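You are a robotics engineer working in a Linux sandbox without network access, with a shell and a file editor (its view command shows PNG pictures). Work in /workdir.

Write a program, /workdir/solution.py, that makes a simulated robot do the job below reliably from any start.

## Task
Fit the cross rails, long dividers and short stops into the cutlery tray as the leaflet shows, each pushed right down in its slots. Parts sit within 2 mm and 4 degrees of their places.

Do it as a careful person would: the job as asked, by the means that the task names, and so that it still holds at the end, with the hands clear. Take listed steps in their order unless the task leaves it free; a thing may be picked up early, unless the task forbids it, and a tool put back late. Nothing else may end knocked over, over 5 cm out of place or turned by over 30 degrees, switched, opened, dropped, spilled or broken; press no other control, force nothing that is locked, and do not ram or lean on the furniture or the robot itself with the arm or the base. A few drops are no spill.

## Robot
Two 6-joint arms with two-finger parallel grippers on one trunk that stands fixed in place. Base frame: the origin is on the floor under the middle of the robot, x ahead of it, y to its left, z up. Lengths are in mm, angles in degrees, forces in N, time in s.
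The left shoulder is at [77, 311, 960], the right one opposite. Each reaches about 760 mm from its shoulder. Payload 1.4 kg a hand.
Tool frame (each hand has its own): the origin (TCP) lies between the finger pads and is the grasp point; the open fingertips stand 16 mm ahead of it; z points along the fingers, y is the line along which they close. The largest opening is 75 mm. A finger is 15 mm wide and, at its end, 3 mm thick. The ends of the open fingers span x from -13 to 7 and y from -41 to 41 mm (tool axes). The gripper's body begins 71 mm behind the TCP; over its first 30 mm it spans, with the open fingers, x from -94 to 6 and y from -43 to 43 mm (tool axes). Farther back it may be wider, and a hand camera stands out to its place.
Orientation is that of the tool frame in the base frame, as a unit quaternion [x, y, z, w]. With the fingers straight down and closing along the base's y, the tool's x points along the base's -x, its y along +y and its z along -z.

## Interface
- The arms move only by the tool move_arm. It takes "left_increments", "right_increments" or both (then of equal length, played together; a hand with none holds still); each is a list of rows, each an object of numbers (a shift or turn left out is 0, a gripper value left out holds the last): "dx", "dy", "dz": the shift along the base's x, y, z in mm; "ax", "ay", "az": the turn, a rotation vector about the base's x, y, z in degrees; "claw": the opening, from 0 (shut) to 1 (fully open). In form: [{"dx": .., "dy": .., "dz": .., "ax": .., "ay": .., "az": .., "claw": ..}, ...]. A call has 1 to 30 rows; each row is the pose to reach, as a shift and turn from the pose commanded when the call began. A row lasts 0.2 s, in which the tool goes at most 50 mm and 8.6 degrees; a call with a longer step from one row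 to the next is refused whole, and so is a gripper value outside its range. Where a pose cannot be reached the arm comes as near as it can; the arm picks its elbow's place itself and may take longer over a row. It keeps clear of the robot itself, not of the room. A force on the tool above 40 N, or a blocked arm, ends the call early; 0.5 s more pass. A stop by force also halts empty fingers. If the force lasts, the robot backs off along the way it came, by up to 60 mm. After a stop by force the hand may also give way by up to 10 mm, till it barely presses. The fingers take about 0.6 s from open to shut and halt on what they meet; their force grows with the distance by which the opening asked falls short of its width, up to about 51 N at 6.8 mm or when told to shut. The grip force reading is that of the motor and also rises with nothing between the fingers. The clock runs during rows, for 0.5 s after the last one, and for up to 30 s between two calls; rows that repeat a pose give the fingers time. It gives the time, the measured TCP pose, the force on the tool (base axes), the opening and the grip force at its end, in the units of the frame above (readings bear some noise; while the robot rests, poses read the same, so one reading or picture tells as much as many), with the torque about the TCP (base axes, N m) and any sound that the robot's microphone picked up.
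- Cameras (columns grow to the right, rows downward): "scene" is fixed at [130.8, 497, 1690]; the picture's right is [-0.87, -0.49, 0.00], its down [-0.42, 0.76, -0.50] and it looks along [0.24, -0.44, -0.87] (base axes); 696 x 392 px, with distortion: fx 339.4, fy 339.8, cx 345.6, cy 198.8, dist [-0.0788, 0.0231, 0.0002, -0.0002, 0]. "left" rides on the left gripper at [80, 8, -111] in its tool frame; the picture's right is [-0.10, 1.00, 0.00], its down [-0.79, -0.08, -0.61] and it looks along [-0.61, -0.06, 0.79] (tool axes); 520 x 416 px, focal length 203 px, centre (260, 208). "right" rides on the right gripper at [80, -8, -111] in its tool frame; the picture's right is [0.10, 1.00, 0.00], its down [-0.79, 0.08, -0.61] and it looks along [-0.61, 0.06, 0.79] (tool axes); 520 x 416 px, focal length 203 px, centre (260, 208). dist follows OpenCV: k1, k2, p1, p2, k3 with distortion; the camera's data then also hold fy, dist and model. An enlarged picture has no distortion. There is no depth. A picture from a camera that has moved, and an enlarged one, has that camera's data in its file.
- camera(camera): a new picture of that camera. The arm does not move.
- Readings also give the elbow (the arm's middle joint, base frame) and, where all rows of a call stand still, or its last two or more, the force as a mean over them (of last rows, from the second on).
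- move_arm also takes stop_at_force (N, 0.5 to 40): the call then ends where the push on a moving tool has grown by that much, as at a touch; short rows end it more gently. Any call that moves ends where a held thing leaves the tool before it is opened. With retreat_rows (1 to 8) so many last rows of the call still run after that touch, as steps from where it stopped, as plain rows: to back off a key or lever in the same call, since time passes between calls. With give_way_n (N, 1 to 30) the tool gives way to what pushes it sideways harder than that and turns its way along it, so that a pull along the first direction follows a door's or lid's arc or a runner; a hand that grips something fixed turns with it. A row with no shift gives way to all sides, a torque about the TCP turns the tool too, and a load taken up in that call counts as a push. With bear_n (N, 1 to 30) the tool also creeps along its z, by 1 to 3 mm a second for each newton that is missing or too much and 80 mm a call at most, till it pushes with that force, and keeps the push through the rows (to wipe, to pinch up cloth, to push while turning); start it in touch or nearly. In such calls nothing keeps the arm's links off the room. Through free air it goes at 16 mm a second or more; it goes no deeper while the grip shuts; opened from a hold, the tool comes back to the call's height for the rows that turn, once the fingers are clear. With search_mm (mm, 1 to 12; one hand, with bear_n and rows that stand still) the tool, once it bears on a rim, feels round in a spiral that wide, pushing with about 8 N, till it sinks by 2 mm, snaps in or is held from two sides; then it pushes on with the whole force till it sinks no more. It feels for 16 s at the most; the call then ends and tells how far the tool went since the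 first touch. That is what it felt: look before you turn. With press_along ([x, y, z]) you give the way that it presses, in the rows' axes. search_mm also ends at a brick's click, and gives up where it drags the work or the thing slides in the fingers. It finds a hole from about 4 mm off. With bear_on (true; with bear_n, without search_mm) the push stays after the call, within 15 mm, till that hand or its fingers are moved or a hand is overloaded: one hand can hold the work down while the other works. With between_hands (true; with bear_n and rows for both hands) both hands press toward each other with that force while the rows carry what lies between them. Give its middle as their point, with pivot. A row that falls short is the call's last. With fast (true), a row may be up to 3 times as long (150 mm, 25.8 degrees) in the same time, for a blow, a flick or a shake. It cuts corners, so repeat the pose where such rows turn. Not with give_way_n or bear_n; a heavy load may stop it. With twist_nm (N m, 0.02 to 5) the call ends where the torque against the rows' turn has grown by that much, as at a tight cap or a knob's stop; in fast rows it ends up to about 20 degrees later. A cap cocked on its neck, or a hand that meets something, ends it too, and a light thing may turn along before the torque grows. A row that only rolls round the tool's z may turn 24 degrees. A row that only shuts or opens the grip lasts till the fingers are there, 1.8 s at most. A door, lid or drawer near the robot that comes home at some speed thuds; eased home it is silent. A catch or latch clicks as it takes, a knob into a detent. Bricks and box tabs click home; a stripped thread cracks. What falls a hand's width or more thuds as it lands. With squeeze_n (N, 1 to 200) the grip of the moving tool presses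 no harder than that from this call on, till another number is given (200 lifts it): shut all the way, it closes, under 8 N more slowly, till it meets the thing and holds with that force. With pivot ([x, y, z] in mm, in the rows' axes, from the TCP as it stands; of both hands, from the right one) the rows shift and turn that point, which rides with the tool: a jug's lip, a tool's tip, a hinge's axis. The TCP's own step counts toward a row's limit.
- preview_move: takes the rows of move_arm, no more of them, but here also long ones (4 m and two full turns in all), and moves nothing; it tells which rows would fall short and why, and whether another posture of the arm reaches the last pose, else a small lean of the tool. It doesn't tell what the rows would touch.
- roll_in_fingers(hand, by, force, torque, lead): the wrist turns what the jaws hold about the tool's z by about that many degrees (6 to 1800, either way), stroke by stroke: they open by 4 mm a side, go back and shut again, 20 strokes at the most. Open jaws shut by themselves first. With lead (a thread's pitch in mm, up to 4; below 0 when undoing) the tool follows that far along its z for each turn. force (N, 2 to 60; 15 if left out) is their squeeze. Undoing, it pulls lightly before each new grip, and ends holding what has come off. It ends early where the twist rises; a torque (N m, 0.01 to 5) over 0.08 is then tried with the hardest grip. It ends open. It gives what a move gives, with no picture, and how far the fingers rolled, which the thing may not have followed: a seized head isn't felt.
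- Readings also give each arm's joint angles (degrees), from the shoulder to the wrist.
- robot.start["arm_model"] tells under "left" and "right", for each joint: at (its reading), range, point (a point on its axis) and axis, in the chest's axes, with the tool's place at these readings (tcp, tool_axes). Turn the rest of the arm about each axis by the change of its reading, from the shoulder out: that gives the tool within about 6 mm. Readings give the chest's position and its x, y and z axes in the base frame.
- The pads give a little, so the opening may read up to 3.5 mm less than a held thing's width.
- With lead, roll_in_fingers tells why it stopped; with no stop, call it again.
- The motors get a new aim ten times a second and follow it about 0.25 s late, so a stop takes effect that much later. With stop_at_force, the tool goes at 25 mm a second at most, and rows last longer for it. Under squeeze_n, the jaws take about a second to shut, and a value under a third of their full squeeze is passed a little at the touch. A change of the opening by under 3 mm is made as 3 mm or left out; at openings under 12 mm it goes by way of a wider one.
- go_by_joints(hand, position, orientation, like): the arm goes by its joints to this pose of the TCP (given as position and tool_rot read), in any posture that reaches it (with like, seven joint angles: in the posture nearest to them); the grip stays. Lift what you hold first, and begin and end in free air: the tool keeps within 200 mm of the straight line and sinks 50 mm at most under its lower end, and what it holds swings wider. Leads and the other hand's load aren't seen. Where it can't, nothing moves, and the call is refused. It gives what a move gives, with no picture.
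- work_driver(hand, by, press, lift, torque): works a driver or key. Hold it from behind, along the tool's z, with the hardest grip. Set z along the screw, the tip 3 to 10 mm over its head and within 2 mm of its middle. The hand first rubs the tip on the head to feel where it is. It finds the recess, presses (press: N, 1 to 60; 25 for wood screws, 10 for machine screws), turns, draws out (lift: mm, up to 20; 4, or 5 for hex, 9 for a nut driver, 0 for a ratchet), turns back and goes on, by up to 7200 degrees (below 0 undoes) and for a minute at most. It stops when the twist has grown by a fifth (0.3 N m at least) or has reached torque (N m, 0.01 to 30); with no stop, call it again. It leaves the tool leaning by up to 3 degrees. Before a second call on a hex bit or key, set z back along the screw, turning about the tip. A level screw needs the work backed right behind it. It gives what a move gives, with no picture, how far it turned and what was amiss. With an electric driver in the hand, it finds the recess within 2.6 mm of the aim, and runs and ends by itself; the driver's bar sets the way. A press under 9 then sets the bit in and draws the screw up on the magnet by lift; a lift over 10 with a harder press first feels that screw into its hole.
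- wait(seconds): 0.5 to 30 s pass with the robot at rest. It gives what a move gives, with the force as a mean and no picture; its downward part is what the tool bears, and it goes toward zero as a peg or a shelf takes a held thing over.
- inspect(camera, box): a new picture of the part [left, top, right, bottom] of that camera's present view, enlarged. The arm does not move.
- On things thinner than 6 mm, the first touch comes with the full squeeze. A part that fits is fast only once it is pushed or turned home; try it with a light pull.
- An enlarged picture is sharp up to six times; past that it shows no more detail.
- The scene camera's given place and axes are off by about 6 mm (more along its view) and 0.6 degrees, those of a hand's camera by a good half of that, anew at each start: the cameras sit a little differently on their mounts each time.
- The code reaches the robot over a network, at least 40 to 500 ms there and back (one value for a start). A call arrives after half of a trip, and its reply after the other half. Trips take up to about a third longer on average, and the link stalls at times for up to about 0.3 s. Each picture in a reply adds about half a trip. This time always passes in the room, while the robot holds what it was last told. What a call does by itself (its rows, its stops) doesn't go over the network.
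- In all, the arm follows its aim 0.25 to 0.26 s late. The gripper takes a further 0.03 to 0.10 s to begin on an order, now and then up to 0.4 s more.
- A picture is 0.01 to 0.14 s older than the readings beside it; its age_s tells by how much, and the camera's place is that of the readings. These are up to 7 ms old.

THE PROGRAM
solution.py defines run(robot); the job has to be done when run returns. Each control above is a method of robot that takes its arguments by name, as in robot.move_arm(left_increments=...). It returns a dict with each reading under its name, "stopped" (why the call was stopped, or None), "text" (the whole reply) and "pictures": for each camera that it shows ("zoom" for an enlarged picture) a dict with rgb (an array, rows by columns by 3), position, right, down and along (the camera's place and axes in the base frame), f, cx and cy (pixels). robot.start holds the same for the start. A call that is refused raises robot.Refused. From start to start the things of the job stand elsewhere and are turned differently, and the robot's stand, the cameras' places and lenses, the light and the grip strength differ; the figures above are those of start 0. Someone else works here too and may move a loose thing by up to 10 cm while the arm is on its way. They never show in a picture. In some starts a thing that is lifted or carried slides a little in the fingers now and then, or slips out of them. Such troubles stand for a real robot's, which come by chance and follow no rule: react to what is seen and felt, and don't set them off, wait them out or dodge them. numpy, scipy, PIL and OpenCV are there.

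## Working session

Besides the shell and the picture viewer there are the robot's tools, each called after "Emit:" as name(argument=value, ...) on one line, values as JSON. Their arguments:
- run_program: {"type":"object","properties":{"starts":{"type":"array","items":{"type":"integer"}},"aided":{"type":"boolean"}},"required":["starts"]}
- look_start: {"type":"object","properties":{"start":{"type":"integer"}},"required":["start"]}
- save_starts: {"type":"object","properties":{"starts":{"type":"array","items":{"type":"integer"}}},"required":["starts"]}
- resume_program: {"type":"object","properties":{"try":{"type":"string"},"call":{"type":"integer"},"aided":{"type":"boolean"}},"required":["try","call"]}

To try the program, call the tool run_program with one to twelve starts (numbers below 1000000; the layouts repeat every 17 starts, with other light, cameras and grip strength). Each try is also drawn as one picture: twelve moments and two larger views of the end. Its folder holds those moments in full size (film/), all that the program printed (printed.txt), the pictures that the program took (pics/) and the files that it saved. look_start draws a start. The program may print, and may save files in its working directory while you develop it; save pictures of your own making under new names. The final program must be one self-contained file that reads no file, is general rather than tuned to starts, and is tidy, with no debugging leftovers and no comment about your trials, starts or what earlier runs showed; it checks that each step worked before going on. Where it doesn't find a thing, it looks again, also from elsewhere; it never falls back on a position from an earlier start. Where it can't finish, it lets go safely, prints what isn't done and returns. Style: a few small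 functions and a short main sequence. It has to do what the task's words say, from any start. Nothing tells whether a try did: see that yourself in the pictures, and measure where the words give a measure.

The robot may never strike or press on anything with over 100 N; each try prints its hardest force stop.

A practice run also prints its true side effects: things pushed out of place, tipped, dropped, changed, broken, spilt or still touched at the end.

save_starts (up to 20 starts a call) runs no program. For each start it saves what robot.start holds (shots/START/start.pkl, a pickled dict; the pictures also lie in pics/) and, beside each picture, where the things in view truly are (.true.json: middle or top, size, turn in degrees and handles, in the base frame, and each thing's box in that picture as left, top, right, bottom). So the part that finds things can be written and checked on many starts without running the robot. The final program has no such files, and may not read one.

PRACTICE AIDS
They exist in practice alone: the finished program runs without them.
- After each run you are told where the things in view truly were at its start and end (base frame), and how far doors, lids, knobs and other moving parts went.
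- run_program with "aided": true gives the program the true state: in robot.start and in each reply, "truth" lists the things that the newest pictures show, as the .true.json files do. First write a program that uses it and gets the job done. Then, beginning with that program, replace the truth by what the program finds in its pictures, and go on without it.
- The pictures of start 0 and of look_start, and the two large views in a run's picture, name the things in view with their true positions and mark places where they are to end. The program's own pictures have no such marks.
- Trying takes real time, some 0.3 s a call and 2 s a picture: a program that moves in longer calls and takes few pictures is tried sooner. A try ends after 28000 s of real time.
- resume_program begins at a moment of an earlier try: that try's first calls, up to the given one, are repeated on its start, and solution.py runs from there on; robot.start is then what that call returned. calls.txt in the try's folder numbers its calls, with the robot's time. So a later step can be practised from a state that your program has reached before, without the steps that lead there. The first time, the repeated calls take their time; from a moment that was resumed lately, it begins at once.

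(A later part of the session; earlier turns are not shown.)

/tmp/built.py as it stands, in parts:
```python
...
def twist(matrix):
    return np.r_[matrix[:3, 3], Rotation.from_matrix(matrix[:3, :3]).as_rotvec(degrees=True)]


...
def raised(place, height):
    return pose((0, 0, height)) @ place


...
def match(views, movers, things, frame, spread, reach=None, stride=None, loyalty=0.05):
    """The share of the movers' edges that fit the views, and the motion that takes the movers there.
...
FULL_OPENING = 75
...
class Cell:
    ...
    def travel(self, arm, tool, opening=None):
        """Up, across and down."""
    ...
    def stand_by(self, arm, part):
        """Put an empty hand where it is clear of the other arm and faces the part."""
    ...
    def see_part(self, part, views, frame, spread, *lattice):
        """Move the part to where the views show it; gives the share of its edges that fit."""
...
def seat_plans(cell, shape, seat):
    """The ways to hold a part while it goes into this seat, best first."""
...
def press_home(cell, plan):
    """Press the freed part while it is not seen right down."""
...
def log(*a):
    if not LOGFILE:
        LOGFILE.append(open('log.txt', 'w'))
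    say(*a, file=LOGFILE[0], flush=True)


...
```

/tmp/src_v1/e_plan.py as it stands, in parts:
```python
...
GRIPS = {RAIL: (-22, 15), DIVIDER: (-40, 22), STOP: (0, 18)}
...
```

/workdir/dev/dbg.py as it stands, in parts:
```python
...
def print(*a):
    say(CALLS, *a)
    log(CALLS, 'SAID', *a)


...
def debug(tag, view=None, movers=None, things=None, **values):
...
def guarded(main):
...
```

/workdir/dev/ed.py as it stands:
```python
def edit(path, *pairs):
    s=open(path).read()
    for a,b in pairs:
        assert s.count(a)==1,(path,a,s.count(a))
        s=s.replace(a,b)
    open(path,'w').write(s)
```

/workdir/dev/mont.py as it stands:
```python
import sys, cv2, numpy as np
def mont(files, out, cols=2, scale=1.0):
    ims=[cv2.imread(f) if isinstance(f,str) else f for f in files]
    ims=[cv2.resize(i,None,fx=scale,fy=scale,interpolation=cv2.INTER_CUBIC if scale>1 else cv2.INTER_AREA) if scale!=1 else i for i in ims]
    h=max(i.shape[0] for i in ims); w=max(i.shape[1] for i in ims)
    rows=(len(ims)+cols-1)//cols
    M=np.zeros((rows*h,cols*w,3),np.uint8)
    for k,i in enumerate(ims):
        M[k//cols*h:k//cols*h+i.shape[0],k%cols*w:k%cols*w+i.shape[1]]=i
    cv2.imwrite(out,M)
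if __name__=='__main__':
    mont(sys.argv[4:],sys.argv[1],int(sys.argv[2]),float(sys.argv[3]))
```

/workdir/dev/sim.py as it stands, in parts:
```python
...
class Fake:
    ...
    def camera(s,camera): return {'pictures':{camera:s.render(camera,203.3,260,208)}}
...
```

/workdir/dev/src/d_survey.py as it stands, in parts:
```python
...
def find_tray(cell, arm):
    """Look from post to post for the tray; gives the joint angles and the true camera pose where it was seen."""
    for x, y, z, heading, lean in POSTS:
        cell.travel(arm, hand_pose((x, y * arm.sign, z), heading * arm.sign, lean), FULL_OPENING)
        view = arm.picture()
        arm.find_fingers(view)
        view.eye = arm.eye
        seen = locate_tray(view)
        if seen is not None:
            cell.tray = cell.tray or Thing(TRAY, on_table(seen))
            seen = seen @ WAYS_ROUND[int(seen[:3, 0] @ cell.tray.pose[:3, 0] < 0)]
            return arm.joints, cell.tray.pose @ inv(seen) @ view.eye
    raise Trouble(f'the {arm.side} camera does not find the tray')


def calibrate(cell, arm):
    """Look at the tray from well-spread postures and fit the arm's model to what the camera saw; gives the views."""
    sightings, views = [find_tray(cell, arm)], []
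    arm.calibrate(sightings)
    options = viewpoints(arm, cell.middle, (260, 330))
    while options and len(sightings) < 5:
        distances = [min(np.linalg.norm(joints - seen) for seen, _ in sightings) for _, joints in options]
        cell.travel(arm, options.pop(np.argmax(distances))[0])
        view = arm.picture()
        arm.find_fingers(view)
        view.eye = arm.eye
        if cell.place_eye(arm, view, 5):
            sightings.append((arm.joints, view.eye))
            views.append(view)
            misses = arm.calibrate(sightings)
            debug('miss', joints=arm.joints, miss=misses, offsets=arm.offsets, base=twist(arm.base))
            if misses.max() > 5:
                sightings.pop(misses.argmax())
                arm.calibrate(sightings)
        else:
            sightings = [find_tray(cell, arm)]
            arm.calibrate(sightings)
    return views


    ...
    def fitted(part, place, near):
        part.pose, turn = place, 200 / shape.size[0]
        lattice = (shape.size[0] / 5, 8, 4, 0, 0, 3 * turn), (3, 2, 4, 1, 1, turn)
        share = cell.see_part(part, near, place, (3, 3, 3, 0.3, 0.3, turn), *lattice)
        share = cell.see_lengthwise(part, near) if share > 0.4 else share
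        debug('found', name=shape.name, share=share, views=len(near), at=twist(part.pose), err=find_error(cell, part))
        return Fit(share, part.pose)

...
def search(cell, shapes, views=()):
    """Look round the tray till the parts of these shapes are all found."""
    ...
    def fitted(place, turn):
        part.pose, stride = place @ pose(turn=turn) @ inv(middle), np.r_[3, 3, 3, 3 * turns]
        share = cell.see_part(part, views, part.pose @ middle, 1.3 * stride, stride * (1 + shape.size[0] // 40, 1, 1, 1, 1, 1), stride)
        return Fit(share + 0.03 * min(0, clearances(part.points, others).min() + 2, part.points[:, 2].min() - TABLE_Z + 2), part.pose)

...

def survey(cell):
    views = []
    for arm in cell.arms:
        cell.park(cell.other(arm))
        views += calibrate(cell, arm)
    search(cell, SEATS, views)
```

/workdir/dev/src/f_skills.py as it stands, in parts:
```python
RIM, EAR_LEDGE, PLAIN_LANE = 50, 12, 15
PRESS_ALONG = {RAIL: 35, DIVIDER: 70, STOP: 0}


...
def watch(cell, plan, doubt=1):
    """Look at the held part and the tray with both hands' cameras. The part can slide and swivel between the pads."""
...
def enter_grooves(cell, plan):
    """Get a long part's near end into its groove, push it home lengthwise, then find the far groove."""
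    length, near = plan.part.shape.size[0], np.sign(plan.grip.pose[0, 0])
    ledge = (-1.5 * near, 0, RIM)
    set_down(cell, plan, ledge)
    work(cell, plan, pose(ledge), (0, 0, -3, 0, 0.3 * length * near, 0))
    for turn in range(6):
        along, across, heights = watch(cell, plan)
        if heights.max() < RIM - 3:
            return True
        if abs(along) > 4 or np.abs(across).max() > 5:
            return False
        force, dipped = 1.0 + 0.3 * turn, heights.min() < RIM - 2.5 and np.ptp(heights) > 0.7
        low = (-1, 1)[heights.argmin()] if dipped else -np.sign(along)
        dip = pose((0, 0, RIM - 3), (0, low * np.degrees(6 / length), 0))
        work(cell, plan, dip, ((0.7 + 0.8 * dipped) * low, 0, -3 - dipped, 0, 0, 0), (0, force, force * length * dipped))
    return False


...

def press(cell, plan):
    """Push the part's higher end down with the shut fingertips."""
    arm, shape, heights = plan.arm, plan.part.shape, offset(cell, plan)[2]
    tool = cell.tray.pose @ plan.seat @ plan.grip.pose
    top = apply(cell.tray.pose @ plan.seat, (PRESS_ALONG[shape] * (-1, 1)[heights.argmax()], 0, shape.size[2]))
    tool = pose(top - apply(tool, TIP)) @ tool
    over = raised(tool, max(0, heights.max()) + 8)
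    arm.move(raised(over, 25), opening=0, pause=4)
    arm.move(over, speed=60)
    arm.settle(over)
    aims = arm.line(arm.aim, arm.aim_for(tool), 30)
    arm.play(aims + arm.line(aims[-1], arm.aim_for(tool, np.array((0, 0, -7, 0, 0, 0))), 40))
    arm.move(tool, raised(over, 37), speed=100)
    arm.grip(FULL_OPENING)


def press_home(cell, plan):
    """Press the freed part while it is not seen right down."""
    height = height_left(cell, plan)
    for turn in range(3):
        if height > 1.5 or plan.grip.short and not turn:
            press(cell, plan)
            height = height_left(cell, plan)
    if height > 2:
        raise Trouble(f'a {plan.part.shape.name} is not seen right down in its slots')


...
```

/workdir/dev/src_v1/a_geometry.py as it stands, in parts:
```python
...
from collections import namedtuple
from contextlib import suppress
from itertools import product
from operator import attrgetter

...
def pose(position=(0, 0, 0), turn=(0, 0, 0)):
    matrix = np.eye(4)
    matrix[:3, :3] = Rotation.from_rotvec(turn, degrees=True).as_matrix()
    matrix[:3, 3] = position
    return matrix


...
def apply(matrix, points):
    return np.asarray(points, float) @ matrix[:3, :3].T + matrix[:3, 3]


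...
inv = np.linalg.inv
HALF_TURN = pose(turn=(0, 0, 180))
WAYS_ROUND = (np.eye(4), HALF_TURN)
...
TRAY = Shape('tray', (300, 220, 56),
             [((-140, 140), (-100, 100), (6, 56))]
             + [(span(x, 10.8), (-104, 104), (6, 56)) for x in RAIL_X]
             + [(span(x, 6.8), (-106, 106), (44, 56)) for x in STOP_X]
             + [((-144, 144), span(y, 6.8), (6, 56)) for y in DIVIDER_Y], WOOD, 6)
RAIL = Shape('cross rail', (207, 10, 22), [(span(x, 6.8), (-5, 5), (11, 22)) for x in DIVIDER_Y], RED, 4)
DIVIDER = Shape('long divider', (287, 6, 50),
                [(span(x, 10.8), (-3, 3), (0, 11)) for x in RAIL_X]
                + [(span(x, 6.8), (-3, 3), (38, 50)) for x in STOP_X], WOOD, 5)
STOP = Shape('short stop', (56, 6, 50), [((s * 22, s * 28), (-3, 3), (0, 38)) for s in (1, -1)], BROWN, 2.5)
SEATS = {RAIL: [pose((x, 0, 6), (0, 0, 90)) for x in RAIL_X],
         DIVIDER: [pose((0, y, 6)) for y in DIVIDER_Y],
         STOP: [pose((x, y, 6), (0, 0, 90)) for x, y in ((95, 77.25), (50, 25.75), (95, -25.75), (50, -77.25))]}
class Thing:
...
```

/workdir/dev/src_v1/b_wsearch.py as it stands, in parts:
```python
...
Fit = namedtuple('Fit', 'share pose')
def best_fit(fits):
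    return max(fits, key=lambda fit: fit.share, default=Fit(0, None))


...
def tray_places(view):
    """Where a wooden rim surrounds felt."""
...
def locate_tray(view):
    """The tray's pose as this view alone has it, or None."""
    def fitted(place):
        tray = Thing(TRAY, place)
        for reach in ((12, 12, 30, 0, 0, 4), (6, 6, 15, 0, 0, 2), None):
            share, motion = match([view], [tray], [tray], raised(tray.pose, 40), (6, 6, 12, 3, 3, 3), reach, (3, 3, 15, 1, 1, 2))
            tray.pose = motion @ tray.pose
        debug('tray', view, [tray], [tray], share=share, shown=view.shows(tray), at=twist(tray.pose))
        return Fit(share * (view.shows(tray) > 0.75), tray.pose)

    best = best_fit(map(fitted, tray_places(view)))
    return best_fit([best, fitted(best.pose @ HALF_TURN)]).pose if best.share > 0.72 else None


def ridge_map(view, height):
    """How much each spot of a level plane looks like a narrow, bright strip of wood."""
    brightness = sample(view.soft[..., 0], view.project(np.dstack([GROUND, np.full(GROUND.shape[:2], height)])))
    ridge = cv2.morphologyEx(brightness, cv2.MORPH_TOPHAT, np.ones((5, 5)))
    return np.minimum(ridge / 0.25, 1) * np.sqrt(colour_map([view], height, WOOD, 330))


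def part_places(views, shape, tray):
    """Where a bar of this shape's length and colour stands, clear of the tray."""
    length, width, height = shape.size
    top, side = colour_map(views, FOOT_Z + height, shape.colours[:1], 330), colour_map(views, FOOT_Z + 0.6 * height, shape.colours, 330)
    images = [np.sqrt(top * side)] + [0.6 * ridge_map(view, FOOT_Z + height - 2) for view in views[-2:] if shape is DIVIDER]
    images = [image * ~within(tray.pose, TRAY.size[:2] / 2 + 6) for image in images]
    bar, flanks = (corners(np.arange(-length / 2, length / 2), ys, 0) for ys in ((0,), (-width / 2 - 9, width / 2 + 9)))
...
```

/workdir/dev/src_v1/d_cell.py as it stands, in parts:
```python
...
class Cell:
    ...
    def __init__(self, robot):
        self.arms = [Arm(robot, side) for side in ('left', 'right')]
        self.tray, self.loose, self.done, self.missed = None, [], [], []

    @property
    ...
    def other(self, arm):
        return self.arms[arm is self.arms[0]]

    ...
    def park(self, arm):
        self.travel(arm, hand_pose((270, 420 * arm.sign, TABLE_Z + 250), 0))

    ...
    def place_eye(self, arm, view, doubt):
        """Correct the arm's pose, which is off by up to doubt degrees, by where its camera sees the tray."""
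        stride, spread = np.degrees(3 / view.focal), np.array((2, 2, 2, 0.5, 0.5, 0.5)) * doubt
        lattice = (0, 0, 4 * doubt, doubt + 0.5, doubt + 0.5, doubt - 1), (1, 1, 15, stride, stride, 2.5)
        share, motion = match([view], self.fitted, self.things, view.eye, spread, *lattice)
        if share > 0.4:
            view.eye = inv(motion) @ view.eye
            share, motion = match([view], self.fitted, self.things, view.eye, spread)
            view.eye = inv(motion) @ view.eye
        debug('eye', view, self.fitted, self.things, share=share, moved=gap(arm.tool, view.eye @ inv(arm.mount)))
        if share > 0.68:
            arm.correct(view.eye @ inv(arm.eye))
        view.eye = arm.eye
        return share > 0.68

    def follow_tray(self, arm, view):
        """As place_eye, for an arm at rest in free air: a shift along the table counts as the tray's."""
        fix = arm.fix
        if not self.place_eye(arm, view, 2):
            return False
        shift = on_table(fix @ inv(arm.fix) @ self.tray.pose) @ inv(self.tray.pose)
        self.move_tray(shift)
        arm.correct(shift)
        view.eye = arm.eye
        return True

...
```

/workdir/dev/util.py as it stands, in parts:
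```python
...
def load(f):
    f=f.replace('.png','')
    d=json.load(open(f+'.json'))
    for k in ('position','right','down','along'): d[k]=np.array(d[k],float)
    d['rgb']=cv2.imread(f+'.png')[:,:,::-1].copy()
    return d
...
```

```bash
cd /workdir/dev; cp -r src src_v3; python3 - <<'E'
from ed import edit
edit('src/a_geometry.py',("from contextlib import suppress\n","from contextlib import suppress\nfrom copy import copy\n"))
edit('src/b_wsearch.py',("""    best = best_fit(map(fitted, tray_places(view)))
    return best_fit([best, fitted(best.pose @ HALF_TURN)]).pose if best.share > 0.72 else None
""","""    best = best_fit(map(fitted, tray_places(view)))
    if best.share > 0.5:
        best = best_fit([best, fitted(best.pose @ HALF_TURN)])
    return best.pose if best.share > 0.72 else None


def locate_eye(view, fitted, things, doubt):
    \"\"\"The pose from which the fitted things look as in the view, whose own pose is off by up to doubt degrees.\"\"\"
    view, stride, spread = copy(view), np.degrees(3 / view.focal), np.array((2, 2, 2, 0.5, 0.5, 0.5)) * doubt
    lattice = (0, 0, 4 * doubt, doubt + 0.5, doubt + 0.5, doubt - 1), (1, 1, 15, stride, stride, 2.5)
    share, motion = match([view], fitted, things, view.eye, spread, *lattice)
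    if share > 0.4:
        view.eye = inv(motion) @ view.eye
        share, motion = match([view], fitted, things, view.eye, spread)
        view.eye = inv(motion) @ view.eye
    return Fit(share, view.eye)
"""))
edit('src/d_cell.py',("""        stride, spread = np.degrees(3 / view.focal), np.array((2, 2, 2, 0.5, 0.5, 0.5)) * doubt
        lattice = (0, 0, 4 * doubt, doubt + 0.5, doubt + 0.5, doubt - 1), (1, 1, 15, stride, stride, 2.5)
        share, motion = match([view], self.fitted, self.things, view.eye, spread, *lattice)
        if share > 0.4:
            view.eye = inv(motion) @ view.eye
            share, motion = match([view], self.fitted, self.things, view.eye, spread)
            view.eye = inv(motion) @ view.eye
""","""        share, view.eye = locate_eye(view, self.fitted, self.things, doubt)
"""),
("""    def follow_tray(self, arm, view):
""","""    def face_tray(self, view):
        \"\"\"Let the view vote on which way round the empty tray stands; lead is that of the present way.\"\"\"
        trays = [Thing(TRAY, self.tray.pose @ way) for way in WAYS_ROUND]
        shares = [locate_eye(view, [tray], [tray], 5).share for tray in trays]
        self.lead += np.clip(shares[0] - shares[1], -0.1, 0.1) * (max(shares) > 0.68)
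        debug('vote', shares=shares, lead=self.lead)
        if self.lead < 0:
            self.tray, self.lead = trays[1], -self.lead

    def follow_tray(self, arm, view):
"""),
("        self.tray, self.loose, self.done, self.missed = None, [], [], []\n","        self.tray, self.lead, self.loose, self.done, self.missed = None, 0, [], [], []\n"))
edit('src/d_survey.py',("""        view.eye = arm.eye
        if cell.place_eye(arm, view, 5):
""","""        view.eye = arm.eye
        cell.face_tray(view)
        if cell.place_eye(arm, view, 5):
"""),
("""            sightings = [find_tray(cell, arm)]
            arm.calibrate(sightings)
    return views
""","""            sightings, views = [find_tray(cell, arm)], []
            arm.calibrate(sightings)
    return views
"""),
("""def survey(cell):
    views = []
    for arm in cell.arms:
        cell.park(cell.other(arm))
        views += calibrate(cell, arm)
    search(cell, SEATS, views)
""","""def survey(cell):
    \"\"\"Calibrate the arms, anew if they do not agree on where the tray stands, and find the parts.\"\"\"
    for _ in range(3):
        cell.tray, cell.lead, views = None, 0, []
        for arm in cell.arms:
            cell.park(cell.other(arm))
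            views += calibrate(cell, arm)
        debug('agree', by=np.ptp([apply(inv(arm.base), cell.tray.points) for arm in cell.arms], axis=0).max())
        if np.ptp([apply(inv(arm.base), cell.tray.points) for arm in cell.arms], axis=0).max() < 25:
            break
    search(cell, SEATS, views)
"""))
edit('src/f_skills.py',("PRESS_ALONG = {RAIL: 35, DIVIDER: 70, STOP: 0}\n","ENTERED = {RAIL: RIM - 5.5, DIVIDER: RIM - 3}\nPRESS_ALONG = {RAIL: 35, DIVIDER: 70, STOP: 0}\n"),
("""    for turn in range(6):
        along, across, heights = watch(cell, plan)
        if heights.max() < RIM - 3:
""","""    for turn in range(7):
        along, across, heights = watch(cell, plan)
        if heights.max() < ENTERED[plan.part.shape]:
"""),
("        dip = pose((0, 0, RIM - 3), (0, low * np.degrees(6 / length), 0))\n","        dip = pose((0, 0, min(RIM, heights.max()) - 3), (0, low * np.degrees(6 / length), 0))\n"),
("def press(cell, plan):","def press(cell, plan, force):"),
("np.array((0, 0, -7, 0, 0, 0))","np.array((0, 0, -force, 0, 0, 0))"),
('''    """Press the freed part while it is not seen right down."""''','''    """Press the freed part, harder each time, while it is not seen right down."""'''),
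("            press(cell, plan)\n","            press(cell, plan, 7 + 9 * turn)\n"))
E
cat replay.py | head -60; cat build.py; sed -n 80,200p dbg.py
```

```text
"""Replays find_parts on the recorded survey views."""
import sys,pickle,json,glob,re,os
sys.path.insert(0,'/workdir/dev')
import numpy as np,cv2,build
os.chdir('/tmp')
V=build.module(['dbg.py'])
REC=[]
V.debug=V._debug=lambda tag,*a,**k: REC.append((tag,k)) if tag=='kept' else None
class R: pass
def truth(start):
    things={}
    for f in glob.glob('/workdir/shots/%d/pics/*.true.json'%(start%17)):
        for t in V.truth_things(json.load(open(f))): things[tuple(np.round(t.pose[:3,3]))]=t
    return list(things.values())
for run in sys.argv[1:]:
    d='/workdir/runs/'+run; start=int(run.split('start')[1])
    D=pickle.load(open(d+'/dump.pkl','rb'))
    lines=open(d+'/log.txt').read().split('=====')[0].split('\n')
    calls=[int(l.split()[0]) for l in open(d+'/calls.txt') if l.split()[-1] in('camera','inspect')]
    P=sorted(glob.glob(d+'/pics/*.png'),key=lambda f:(int(os.path.basename(f).split('_')[0]),f))[-len(calls):]
    r=R(); r.start=pickle.load(open('/workdir/shots/0/start.pkl','rb'))
    cell=V.Cell(r); views=[]; groups=[]
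    for l in lines:
        m=re.match(r'\[(\d+)\] d(\d+)_eye.jpg share=([\d.]+)',l)
        if m and float(m[3])>0.68:
            e=D[int(m[2])]; f=P[calls.index(e['call'])]
            p=json.load(open(f[:-4]+'.json')); p['rgb']=cv2.imread(f)[:,:,::-1]
            v=V.View(p,e['eye']); v.free=np.unpackbits(e['free'])[:v.free.size].reshape(v.free.shape); views.append(v)
            cell.tray=V.Thing(V.TRAY,e['things'][0][1])
        if ' found ' in l and len(views) not in groups: groups.append(len(views))
    T=truth(start); tray=[t for t in T if t.shape is V.TRAY][0].pose
    out=[]; hid=[]
    for n in groups:
        for shape in filter(cell.lacks,V.SEATS):
            REC.clear(); V.find_parts(cell,views[:n],shape)
            hid+=['%s:%.2f/%.2f'%(shape.name[6],k['share'],k['hidden']) for _,k in REC if k['share']>0.6 and k['hidden']>0.25]
    for p in cell.loose:
        mine=tray@V.inv(cell.tray.pose)@p.pose
        same=[t for t in T if t.shape is p.shape]
        e=V.twist(V.inv(min(same,key=lambda t:np.linalg.norm(t.pose[:3,3]-mine[:3,3])).pose)@mine) if same else np.full(6,99)
        if np.abs(e[:3]).max()>7 or (p.shape is V.DIVIDER and abs(e[5])>5): out.append((p.shape.name,np.round(e).tolist()))
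    print(run,groups,len(cell.loose),'of',len(T)-1,out,hid,flush=True)
import sys,glob,os
d=os.path.dirname(os.path.abspath(__file__))
def source(extra=()):
    parts=[open(f).read().strip() for f in sorted(glob.glob(d+'/src/*.py'))]+[open(d+'/'+e).read().strip() for e in extra]
    return '\n\n\n'.join(parts)+'\n'
def module(extra=()):
    import types
    open('/tmp/built.py','w').write(source(extra))
    m=types.ModuleType('built'); exec(compile(source(extra),'/tmp/built.py','exec'),m.__dict__); return m
if __name__=='__main__':
    s=source(sys.argv[1:]); compile(s,'solution.py','exec')
    open(d+'/../solution.py','w').write(s); print(len(s.split('\n')),'lines')
    return ok


Arm.play = logged_play


def truth_things(th):
    S = {'cutlery tray': (TRAY, 90), 'cross rail': (RAIL, 0), 'long divider': (DIVIDER, 90), 'short stop': (STOP, 0)}
    th = th['things'] if isinstance(th, dict) else th
    return [Thing(S[t['name']][0], pose((t['centre'][0], t['centre'][1], t['foot_top_z'][0]), (0, 0, t['yaw'] + S[t['name']][1]))) for t in th if t['name'] in S]


_view = View.__init__


def view_init(self, picture, eye):
    _view(self, picture, eye)
    self.call = CALLS[0]


View.__init__ = view_init


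ROBOT = []


def true_error(cell, plan):
    '''Estimated minus true middle of the part, in the seat's frame.'''
    th = ROBOT[0].truth if ROBOT else None
    if not th:
        return 0
    th = th['things'] if isinstance(th, dict) else th
    part = plan.part
    middle = apply(part.pose, (0, 0, part.shape.size[2] / 2))
    trays = [t for t in truth_things(th) if t.shape is TRAY]
    same = [t for t in th if t['name'] == part.shape.name]
    if not trays or not same:
        return 0
    true = min(same, key=lambda t: np.linalg.norm(t['centre'] - middle))
    tray = trays[0].pose
    if tray[:3, 0] @ cell.tray.pose[:3, 0] < 0:
        tray = tray @ pose(turn=(0, 0, 180))
    return np.r_[apply(inv(cell.tray.pose @ plan.seat), middle) - apply(inv(tray @ plan.seat), true['centre']), true['tilt']]


def guarded(main):
    def run(robot):
        robot = Logged(robot)
        ROBOT.append(robot)
        try:
            main(robot)
        finally:
            pickle.dump(LOG, open('log.pkl', 'wb'))
            pickle.dump(DUMP, open('dump.pkl', 'wb'))
    return run


def find_error(cell, part):
    '''Estimated minus true pose of a loose part relative to the tray, in the part's frame.'''
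    things = truth_things(ROBOT[0].truth) if ROBOT and ROBOT[0].truth else []
    trays = [t for t in things if t.shape is TRAY]
    SEEN.extend(t for t in things if t.shape is not TRAY)
    if trays:
        SEEN_TRAY[:] = trays
    same = [t for t in SEEN if t.shape is part.shape]
    if not SEEN_TRAY or not same:
        return 0
    mine = SEEN_TRAY[0].pose @ inv(cell.tray.pose) @ part.pose
    return twist(inv(min(same, key=lambda t: np.linalg.norm(t.pose[:3, 3] - mine[:3, 3])).pose) @ mine)


SEEN, SEEN_TRAY = [], []


def stray_error(cell, part):
    th = ROBOT[0].truth if ROBOT else None
    if not th:
        return 0
    th = th['things'] if isinstance(th, dict) else th
    trays = [t for t in truth_things(th) if t.shape is TRAY]
    same = [t for t in th if t['name'] == part.shape.name]
    if not trays or not same:
        return 0
    mine = trays[0].pose @ inv(cell.tray.pose) @ part.pose
    middle = apply(mine, (0, 0, part.shape.size[2] / 2))
    true = min(same, key=lambda t: np.linalg.norm(t['centre'] - middle))
    return np.r_[middle - true['centre'], np.degrees(np.arccos(mine[2, 2])), true['tilt']]


_lengthwise = Cell.see_lengthwise
_debug = debug


def quiet_lengthwise(self, part, views):
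    global debug
    before, debug = part.pose, lambda *a, **k: None
    try:
        share = _lengthwise(self, part, views)
    finally:
        debug = _debug
    debug('lengthwise', share=share, moved=twist(inv(before) @ part.pose))
    return share


Cell.see_lengthwise = quiet_lengthwise
```

```bash
cd /workdir/dev; cat > exp10.py <<'E'
def fill_tray(cell):
    views = []
    for arm in cell.arms:
        cell.park(cell.other(arm))
        views += calibrate(cell, arm)
    for way in (0,):
        part = Thing(RAIL, cell.tray.pose @ pose((-90, 0, 6), (0, 0, 90)))
    cell.loose.append(part)
    found = []
    arm = cell.arms[0]
    for seat in SEATS[RAIL]:
        part.pose = cell.tray.pose @ seat
        tilt = np.degrees(3 / 207)
        share = cell.see_part(part, views[-3:], part.pose, (0.3, 0.3, 1, 0.3, tilt / 3, 0.2), (0, 0, 42, 0, 9 * tilt, 0), (1, 1, 1.5, 1, tilt, 1))
        log('seat', share, twist(inv(cell.tray.pose @ seat) @ part.pose))
        found.append((share, part.pose, seat))
    _, part.pose, seat = max(found, key=lambda f: f[0])
    spare = Thing(RAIL, cell.tray.pose @ pose((0, 240, 4), (0, 0, 0)))
    best = None
    for arm in cell.arms:
        for grip in GRIPS[RAIL]:
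            for way in WAYS_ROUND:
                log(grip.width, twist(grip.pose))
            break
    raise SystemExit
E
cat src/e_plan.py
```

```text
FACE_GRIPS = {RAIL: ((-22, 26), 15), DIVIDER: ((-40, 8), 22), STOP: ((0,), 18)}
EAR_GRIP = 4
PULL = 42

HANDOVER, AWKWARD, HOPELESS = 15, 50, 150
ODD_SPOTS = {RAIL: corners((-93, -70, -25, 25, 70, 93), 0, 0),
             DIVIDER: corners((-130, -65, -35, 20, 72, 130), 0, 0),
             STOP: corners((-10, 0, 10), 0, (-12, 0))}

# In the part's frame, pose is the tool's and away takes it clear; short is how far above its seat it has to let the part go.
Grip = namedtuple('Grip', 'pose width away short cost')
Plan = namedtuple('Plan', 'cost arm seat grip part take opening giver', defaults=(None,) * 7)
Shove = namedtuple('Shove', 'cost arm tool shift part')
by_cost = attrgetter('cost')


def grips(shape):
    """The ways to hold a part near its top: by its faces, or a stop by its ears where the arm has to reach far."""
    spots, depth = FACE_GRIPS[shape]
    for along, lean, flip in product(spots, range(0, 50, 5), WAYS_ROUND):
        centring = depth * (np.tan(np.radians(lean)) - np.tan(np.radians(42 - lean))) / 2
        faces = hand_pose((along + centring, 0, shape.size[2] - depth), 0, lean) @ pose((0, 0, -16))
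        yield Grip(flip @ faces, shape.size[1], np.array([0, 0, depth + 14]), 0, lean / 8 + (along - spots[0]) / 4)
        if shape is STOP:
            ears = hand_pose((0, 0, shape.size[2] - EAR_GRIP), 90, lean) @ pose((-3.5, 0, -15.5))
            yield Grip(flip @ ears, shape.size[0], np.array([0, 0, EAR_GRIP + 14]), EAR_GRIP, 6 + lean / 8)


def odd_grips(shape):
    """The ways to hold a part that has fallen over: across any of its sides that the hand spans, from all round."""
    sides = [((0, 0, 0), shape.size[1]), ((90, 0, 0), shape.size[2])] + [((0, 0, 90), 44)] * (shape is STOP)
    for (across, width), spot, turn, flip, scant in product(sides, ODD_SPOTS[shape], range(0, 360, 15), WAYS_ROUND, (0, 2.5)):
        tips = pose(spot + (0, 0, shape.size[2] / 2), across) @ pose(turn=(0, turn, 0)) @ flip
        if abs(spot @ tips[:3, 1]) < 0.1 and (shape is STOP or abs(tips[0, 2]) < 0.75):
            deeper = shape.size[1] / 2 - 1 - 5 * abs(tips[1, 0]) - scant
            yield Grip(tips @ pose(np.subtract((0, 0, deeper), TIP)), width, -35 * tips[:3, 2], 0, (spot[0] / 50) ** 2 + 4 * scant)


def trunk_room(tool):
    """How much nearer the robot lets the hand come to the beam that carries the arms, or to a shoulder."""
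    x, y, z = apply(tool, hand_points(FULL_OPENING)).T
    beam = np.hypot((x - 135).clip(0), (z - 825).clip(0))
    shoulder = np.linalg.norm([x - 60, np.abs(y) - 300, (z - 960).clip(0)], axis=0)
    return min(beam.min() - 35, shoulder.min() - 70)


def strain(arm, tools, bend):
    """How awkward these poses are for the arm, which is at its best with the elbow bent, the wrist off its stops and the trunk clear."""
    cost, joints = 0, arm.zero
    for tool in tools:
        joints, miss = arm.solve(tool, joints)
        if miss > 0.5:
            return np.inf
        room = np.minimum(joints - arm.limits[:, 0], arm.limits[:, 1] - joints)
        near_trunk = max(0, 10 - trunk_room(arm.chain(joints)[0]))
        cost = max(cost, max(0, bend - joints[2]) ** 2 / 50 + ((12 - room[3:]).clip(0) ** 2).sum() / 10 + near_trunk ** 2 / 4)
    return cost


def crowding(tool, opening, things):
    points = apply(tool, hand_points(opening))
    room = np.minimum(clearances(points, things), points[:, 2] - TABLE_Z + 3)
    return max(0, 5 - room.min()) ** 2 / 2 + 2 * (room < 0).sum()


def faces_outward(arm, tool):
    return tool[:2, 0] @ unit(tool[:2, 3] - arm.pivots[0, :2]) < 0.3


def seat_plans(cell, shape, seat):
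    """The ways to hold a part while it goes into this seat, best first."""
    plans, staying = [], cell.fitted + [part for part in cell.loose if not part.strayed]
    for arm, grip in product(cell.arms, grips(shape)):
        tool = raised(cell.tray.pose @ seat @ grip.pose, 2 * grip.short)
        if faces_outward(arm, tool):
            cost = grip.cost + strain(arm, [tool, raised(tool, 60)], 70) + crowding(tool, grip.width + 14, staying)
            plans.append(Plan(cost, arm, seat, grip))
    return sorted(plans, key=by_cost)


def takes(plan):
    return [flip @ plan.grip.pose for flip in (WAYS_ROUND[:1] if plan.part.shape is DIVIDER else WAYS_ROUND)]


def distrust(cell, tool):
    """The cost of bringing the fingertips back to where they failed, which is more in the same attitude."""
    near = [missed for missed in cell.missed if np.linalg.norm(apply(missed, TIP) - apply(tool, TIP)) < 22]
    return sum(10 + 6 * (np.linalg.norm(gap(missed, tool)[3:]) < 20) for missed in near)


def with_take(cell, plan, take, limit):
    """The plan, with the cost of taking its part from where it is in this way; infinite where it passes the limit."""
    tool = plan.part.pose @ take
    cost = plan.cost + distrust(cell, tool)
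    if cost < limit and faces_outward(plan.arm, tool):
        cost += strain(plan.arm, [tool, raised(tool, 45)], 50)
        if cost < limit:
            openings = [min(FULL_OPENING, plan.grip.width + room) for room in (22, 14, 8)]
            penalty, opening = min((crowding(tool, opening, cell.besides(plan.part)) + 1.8 * i, opening) for i, opening in enumerate(openings))
            return plan._replace(cost=cost + penalty, take=take, opening=opening)
    return plan._replace(cost=np.inf)


def best_plan(cell, part, seat, plans):
    """The best of these ways by which the part can also be taken from where it is.

    The hand may roll away from a wall beside a rail, which the pads then tip to match."""
    best, axis = Plan(HOPELESS, seat=seat, part=part), pose((0, 0, part.shape.size[2] * 2 / 3))
    for roll, plan in product((0, -14, 14) if part.shape is RAIL else (0,), plans):
        plan, rolled = plan._replace(part=part, cost=plan.cost + abs(roll)), axis @ pose(turn=(roll, 0, 0)) @ inv(axis)
        for take in takes(plan):
            best = min(best, with_take(cell, plan, rolled @ take, best.cost), key=by_cost)
    return best


def match_parts(cell, shape):
    """Plans for the empty seats of this kind, as far as there are parts, with the least cost in all."""
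    parts = [part for part in cell.loose if part.shape is shape]
    ways = [(seat, seat_plans(cell, shape, seat)) for seat in cell.empty(shape)]
    plans = [[best_plan(cell, part, *way) for part in parts] for way in ways]
    return [plans[i][j] for i, j in zip(*linear_sum_assignment([[plan.cost for plan in row] for row in plans]))]


def hands_apart(giver, taker):
    """The room between two hands on one part, less a margin that grows toward their wrists."""
    giving, taking = (hand_points(plan.grip.width + 14) for plan in (giver, taker))
    distances = cKDTree(apply(giver.take, giving)).query(apply(taker.take, taking))[0]
    return (distances - 0.25 * np.linalg.norm(taking - TIP, axis=1)).min()


def meetings(cell, giver, taker):
    """Poses of the part over the tray at which each hand comes down on it from its own side."""
    first, second = giver.take[:3, 2], taker.take[:3, 2]
    down, across = unit(first + second), unit(first - second) * taker.arm.sign
    between = frame_of((giver.take + taker.take)[:3, 3] / 2, [np.cross(across, down), across, down])
    for heading, lean in product((0, -30, 30, -60, 60), (0, 30)):
        place = hand_pose(((cell.middle[0] + 380) / 2, cell.middle[1] / 2, SAFE_Z + 60), heading, lean) @ inv(between)
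        yield raised(place, max(0, SAFE_Z + 10 - apply(place, giver.part.shape.points)[:, 2].min()))


def handover_plan(cell, direct):
    """The direct plan, or a better one in which the other hand picks the part up as it lies and passes it on."""
    best, part = direct, direct.part
    givers = [with_take(cell, Plan(HANDOVER + grip.cost, arm, None, grip, part), grip.pose, direct.cost)
              for arm, grip in product(cell.arms, odd_grips(part.shape)) if (part.pose @ grip.pose)[2, 2] < -0.6]
    takers = [plan._replace(part=part) for seat in cell.empty(part.shape) for plan in seat_plans(cell, part.shape, seat)]
    takers = [plan._replace(take=take, opening=min(FULL_OPENING, plan.grip.width + 22)) for plan in takers for take in takes(plan)]
    pairs = [(giver, taker) for giver, taker in product(givers, takers)
             if giver.cost < direct.cost and giver.arm is not taker.arm and -0.6 < giver.take[:3, 2] @ taker.take[:3, 2] < 0.5]
    for giver, taker in sorted(pairs, key=lambda pair: pair[0].cost + pair[1].cost):
        if giver.cost + taker.cost > best.cost - 3:
            break
        cost = giver.cost + taker.cost + max(0, 6 - hands_apart(giver, taker)) ** 2
        for place in meetings(cell, giver, taker) if cost < best.cost else ():
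            total = cost + strain(giver.arm, [place @ giver.take], 50)
            if total < best.cost:
                total += strain(taker.arm, [place @ raised(taker.take, height) for height in (0, 70)], 50)
                best = min(best, taker._replace(cost=total, giver=giver._replace(seat=inv(cell.tray.pose) @ place)), key=by_cost)
    return best


def shoves(cell, part):
    """The ways to push a part lengthwise, but not past the tray's ends, costed also by how well it can be taken afterwards."""
    place, others, (length, _, height) = part.pose, cell.besides(part), part.shape.size
    for sign, distance in product((1, -1), (45, 80, 115)):
        shift = pose(sign * distance * place[:3, 0] * (1, 1, 0))
        part.pose = shift @ place
        swept = np.linspace(apply(place, part.shape.points), part.points, 5).reshape(-1, 3)
        ahead = apply(inv(cell.ahead), part.points)[:, 0]
        free = clearances(swept, others).min() > -2.5 and abs(ahead.min() + ahead.max()) < 250 and ahead.max() < 225
        after = next_plan(cell, part.shape).cost + distance / 20 if free else np.inf
        part.pose = place
        spots = apply(place, corners(-sign * (length / 2 + 10), 0, np.array((0.2, 0.5, 0.8)) * height)) - (0, 0, 1.5)
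        for arm, spot, heading, lean in product(cell.arms, spots, range(-90, 91, 30), (0, 20, 40)):
            tool = hand_pose(np.maximum(spot, (0, -np.inf, TABLE_Z + 1.5)), heading, lean) @ pose(np.negative(TIP))
            cost = after + distrust(cell, tool) + crowding(tool, 0, cell.things) + crowding(shift @ tool, 0, others)
            if cost < HOPELESS and faces_outward(arm, tool):
                yield Shove(cost + strain(arm, [raised(tool, 60), tool, shift @ tool], 50), arm, tool, shift, part)


def next_plan(cell, shape):
    """A part that strayed goes first, as it may lie in the way of the others."""
    plan = max(match_parts(cell, shape), key=lambda plan: plan.part.strayed, default=None)
    if not plan:
        raise Trouble(f'no {shape.name} is to be seen')
    return handover_plan(cell, plan) if plan.part.strayed or plan.cost > AWKWARD else plan


def too_far(cell, shape):
    """Whether the arms would reach these seats much better with the tray pulled toward the robot."""
    shift, costs = pose(-PULL * cell.ahead[:3, 0]), []
    for motion in (shift, inv(shift)):
        costs.append(max([plan.cost for plan in match_parts(cell, shape)], default=0))
        cell.move_tray(motion)
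    return costs[0] > costs[1] + 10
```

```bash
cd /workdir/dev; cat > exp10.py <<'E'
def fill_tray(cell):
    for arm in cell.arms:
        cell.park(cell.other(arm))
        calibrate(cell, arm)
    seat = SEATS[RAIL][0]
    part = Thing(RAIL, cell.tray.pose @ seat)
    cell.loose.append(part)
    plan = seat_plans(cell, RAIL, seat)[0]._replace(part=part)
    cell.park(cell.other(plan.arm))
    cell.travel(plan.arm, raised(cell.tray.pose @ seat @ plan.grip.pose, 70), FULL_OPENING)
    cell.stand_by(cell.other(plan.arm), part)
    press_home(cell, plan)
    print('pressed home')


plain_run = run


def resumed(robot):
    robot.start['pictures'] = {side: robot.camera(camera=side)['pictures'][side] for side in ('left', 'right')}
    plain_run(robot)


run = guarded(resumed)
E
python3 build.py dbg.py exp10.py
```

```text
1865 lines
```

Emit:
resume_program(try="039_start262", call=108)

```text
start 262: the program ran to its end; ended at 358 s after 62 calls; force stops 0; side effects: none; picture: runs/040_start262/film.png
truly, at the start (base frame, mm): cutlery tray middle [545.0, 35.0, 768.0], turned -90.0 degrees; cross rail middle [545.0, -120.0, 756.0], turned 0.0 degrees; cross rail middle [545.0, -160.0, 756.0], turned 0.0 degrees; long divider middle [545.0, -200.0, 770.0], turned -90.0 degrees; long divider middle [545.0, -240.0, 770.0], turned -90.0 degrees; long divider middle [545.0, -280.0, 770.0], turned -90.0 degrees; short stop middle [463.0, 207.0, 770.0], turned -90.0 degrees; short stop middle [518.0, 207.0, 770.0], turned -90.0 degrees; short stop middle [573.0, 207.0, 770.0], turned -90.0 degrees; short stop middle [628.0, 207.0, 770.0], turned -90.0 degrees; brown mailer right front ear middle [409.0, 410.0, 741.0], turned to -0.0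 degrees (shut 90.0, open 0.0); brown mailer front wall middle [408.0, 520.0, 741.0], turned to 0.0 degrees (shut 90.0, open 0.0); brown mailer left front ear middle [409.0, 630.0, 741.0], turned to -0.0 degrees (shut 90.0, open 0.0); brown mailer middle [495.0, 520.0, 741.0], turned -90.0 degrees; brown mailer right outer wall middle [495.0, 401.0, 741.0], turned to -0.0 degrees (shut 90.0, open 0.0); brown mailer right wall top middle [495.0, 367.0, 741.0], turned to 0.0 degrees (shut 90.0, open 0.0)
truly, at the end (base frame, mm): cutlery tray middle [544.0, 36.0, 768.0], turned -90.0 degrees; cross rail middle [545.0, -120.0, 756.0], turned 0.0 degrees; cross rail middle [455.0, 36.0, 769.0], turned 90.0 degrees; long divider middle [545.0, -200.0, 770.0], turned -90.0 degrees; long divider middle [545.0, -240.0, 770.0], turned -90.0 degrees; long divider middle [545.0, -280.0, 770.0], turned -90.0 degrees; short stop middle [463.0, 207.0, 770.0], turned -90.0 degrees; short stop middle [518.0, 207.0, 770.0], turned -90.0 degrees; short stop middle [573.0, 207.0, 770.0], turned -90.0 degrees; short stop middle [628.0, 207.0, 770.0], turned -90.0 degrees; brown mailer right front ear middle [409.0, 410.0, 741.0], turned to -0.0 degrees (shut 90.0, open 0.0); brown mailer front wall middle [408.0, 520.0, 741.0], turned to 0.0 degrees (shut 90.0, open 0.0); brown mailer right outer wall middle [495.0, 401.0, 741.0], turned to -0.0 degrees (shut 90.0, open 0.0); brown mailer right wall top middle [495.0, 367.0, 741.0], turned to 0.0 degrees (shut 90.0, open 0.0); brown mailer left front ear middle [409.0, 630.0, 741.0], turned to -0.0 degrees (shut 90.0, open 0.0); brown mailer middle [495.0, 520.0, 741.0], turned -90.0 degrees
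truly, parts that move: brown mailer right front ear turns from 90 (shut) to 0 (open) degrees: -0 at the start, -0 to -0 on the way, -0 at the end; brown mailer front wall turns from 90 (shut) to 0 (open) degrees: 0 at the start, 0 to 0 on the way, 0 at the end; brown mailer left front ear turns from 90 (shut) to 0 (open) degrees: -0 at the start, -0 to -0 on the way, -0 at the end; brown mailer right outer wall turns from 90 (shut) to 0 (open) degrees: -0 at the start, -0 to -0 on the way, -0 at the end; brown mailer right wall top turns from 90 (shut) to 0 (open) degrees: 0 at the start, 0 to 0 on the way, 0 at the end; brown mailer right inner wall turns from 90 (shut) to 0 (open) degrees: 0 at the start, 0 to 0 on the way, 0 at the end; brown mailer right back ear turns from 90 (shut) to 0 (open) degrees: 0 at the start, 0 to 0 on the way, 0 at the end; brown mailer right lid wing turns from 90 (shut) to 0 (open) degrees: 0 at the start, 0 to 0 on the way, 0 at the end
[60] Stopped: a cross rail is not seen right down in its slots.
[62] Not fitted: 2 cross rail, 3 long divider, 4 short stop
```

```bash
cd /workdir; grep -E "vote|state|NOTE" runs/040_start262/log.txt | cut -c1-200; python3 - <<'E'
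import pickle,numpy as np
np.set_printoptions(precision=1,suppress=True,linewidth=200)
for c,side,before,aims,reading,j,F,w in pickle.load(open('/workdir/runs/040_start262/log.pkl','rb')):
    if c>28: print(c,side,len(aims),aims[-1][:3,3],reading[:3,3],F,w)
E
ls runs/040_start262 | tail -22
```

```text
[7] vote shares=[1.  0.8] lead=0.1
[9] vote shares=[0.9 0.8] lead=0.2
[11] vote shares=[0.9 0.7] lead=0.3
[13] vote shares=[0.9 0.8] lead=0.4
[20] vote shares=[0.9 0.8] lead=0.5
[22] vote shares=[0.9 0.7] lead=0.6
[24] vote shares=[0.9 0.8] lead=0.7
[26] vote shares=[0.8 0.7] lead=0.8
[31] state x=0.16 y=[-0.3 -0.5] h=[-0.1 23.9] home=0.8 err=0
[42] state x=0.17 y=[-0.3 -0.3] h=[-0.2 23.6] home=0.8 err=0
[51] state x=0.23 y=[-0.4 -0.3] h=[-0.1 23.3] home=0.85 err=0
[60] state x=0.26 y=[-0.2 -0.5] h=[ 0.2 21.6] home=0.9 err=0
29 right 19 [ 322.1 -140.7  987.9] [ 321.6 -140.9  987.7] [2.2 0.5 2.8] 74.9
32 left 5 [450.   62.3 843.6] [451.9  60.4 842.2] [ 1.8 -1.9  1.2] 0.0
33 left 5 [449.9  62.1 818.9] [451.2  60.1 821.3] [1.  0.  0.4] 0.0
34 left 2 [449.9  62.7 816.4] [449.5  61.7 816.1] [-0.5  0.3  0.1] 0.0
35 left 2 [451.3  61.9 818. ] [452.6  59.6 817.4] [-1.3  0.8 -0.4] 0.0
36 left 2 [450.2  62.8 818.7] [452.5  59.9 817.3] [ 0.9 -0.9  0. ] 0.0
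37 left 2 [449.2  63.5 819.4] [451.9  60.7 817. ] [ 0.4 -0.8  0.5] 0.0
38 left 14 [437.5  67.3 764.5] [450.8  59.3 800.8] [-0.3 -0.5 12.5] 0.0
39 left 9 [449.9  62.8 855. ] [449.7  62.3 848.2] [ 0.4  0.2 -1. ] 0.0
40 left 4 [449.9  62.8 855. ] [450.6  61.3 850.5] [ 1.5 -1.1  0.2] 74.6
43 left 5 [450.6  63.7 844.3] [451.8  61.8 842.1] [ 0.4 -1.5  0.2] 0.0
44 left 5 [450.6  63.6 819.6] [451.5  59.4 821.9] [0.4 0.9 1.1] 0.0
45 left 2 [450.7  65.8 816.8] [450.9  62.1 817. ] [-1.1  0.3  0.1] 0.0
46 left 2 [451.3  65.8 817.9] [451.4  62.6 817.6] [ 1.1 -1.3  0.2] 0.0
47 left 19 [422.4  76.2 737.4] [451.6  60.5 798.1] [-1.1  0.5 20.4] 0.0
48 left 12 [450.6  64.7 855.7] [450.4  64.4 849.8] [ 0.1  0.3 -1. ] 0.0
49 left 4 [450.6  64.7 855.7] [451.4  63.7 851.3] [ 0.9  0.4 -0.4] 74.9
52 left 5 [451.1  64.4 844.4] [452.7  62.2 843.4] [ 1.3 -0.4 -0.3] 0.0
53 left 5 [450.9  64.2 819.3] [453.   62.6 821.3] [-0.5 -0.5  0.5] 0.0
54 left 2 [450.   64.1 816.7] [451.3  63.  817.2] [-1.8  1.6 -1. ] 0.0
55 left 2 [450.4  63.6 817.4] [451.5  61.7 818.2] [ 2.1 -2.7  0. ] 0.0
56 left 26 [406.3  83.  709.4] [449.9  61.6 792.3] [ 0.9 -1.4 28.5] 0.0
57 left 14 [450.6  64.6 855.4] [452.1  63.  849.1] [-0.2 -0.8 -0.2] 0.0
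58 left 4 [450.6  64.6 855.4] [451.8  62.3 851.4] [-0.6  0.3 -0.2] 74.9
61 left 26 [260.8 437.2 988.2] [261.8 434.7 987.1] [ 0.2 -1.4 -0.7] 74.9
62 right 19 [ 253.7 -408.2  991.1] [ 252.6 -408.7  991.7] [-0.7  0.6  0. ] 74.9
d025_part.jpg
d026_part.jpg
d027_eye.jpg
d028_eye.jpg
d029_part.jpg
d030_part.jpg
d031_eye.jpg
d032_eye.jpg
d033_part.jpg
d034_part.jpg
d035_eye.jpg
d036_eye.jpg
d037_part.jpg
d038_part.jpg
dump.pkl
film
film.png
log.pkl
log.txt
pics
printed.txt
solution.py
```

```bash
cd /workdir/runs/040_start262; ls pics | tail -9; python3 ../../dev/mont.py /tmp/m.png 2 1.0 d037_part.jpg d038_part.jpg; ls film | head -20
```

```text
180_left.png
188_zoom.json
188_zoom.png
189_left.json
189_left.png
198_zoom.json
198_zoom.png
199_left.json
199_left.png
00_0s.png
01_22s.png
02_42s.png
03_94s.png
04_113s.png
05_136s.png
06_155s.png
07_186s.png
08_224s.png
09_266s.png
10_315s.png
11_358s.png
```

View /tmp/m.png

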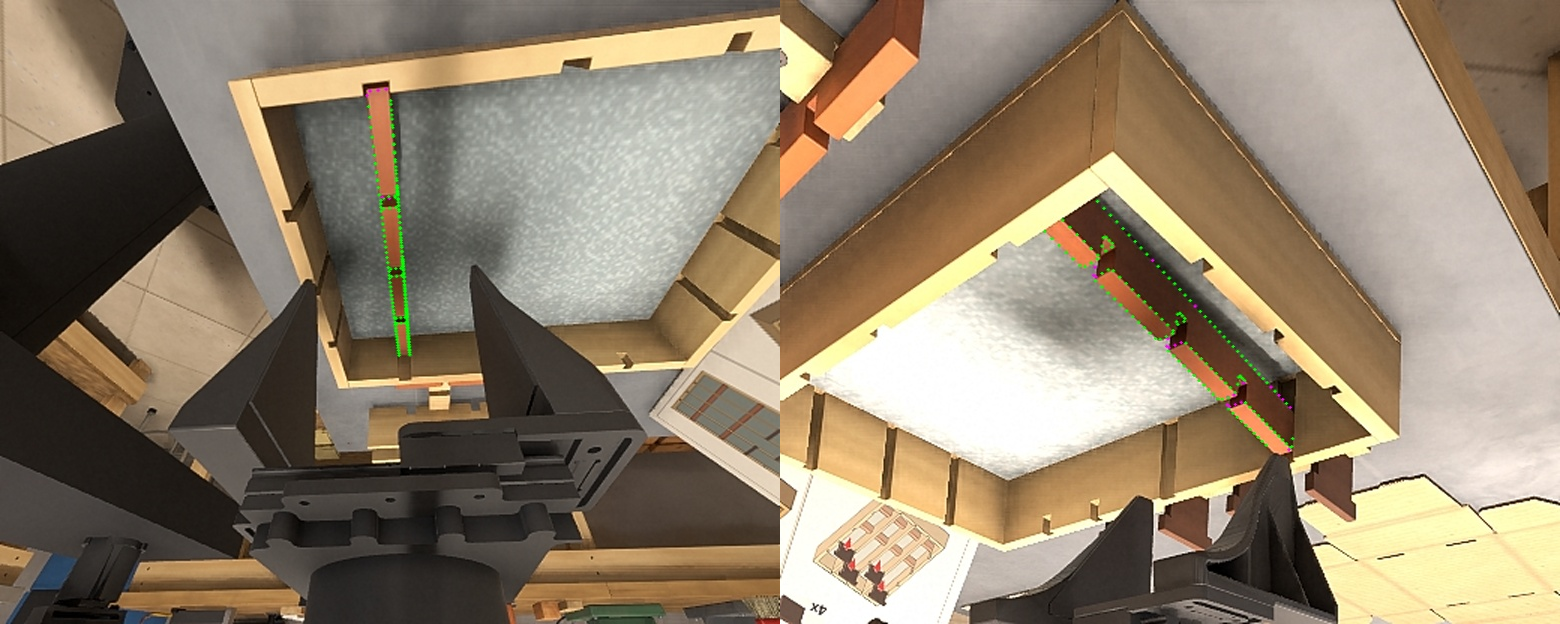

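```bash
cd /workdir/dev; python3 - <<'E'
from ed import edit
edit('src/f_skills.py',("PRESS_ALONG = {RAIL: 35,","PRESS_ALONG = {RAIL: 68,"),("7 + 9 * turn","7 + 12 * turn"))
E
python3 build.py dbg.py exp10.py
```

```text
1865 lines
```

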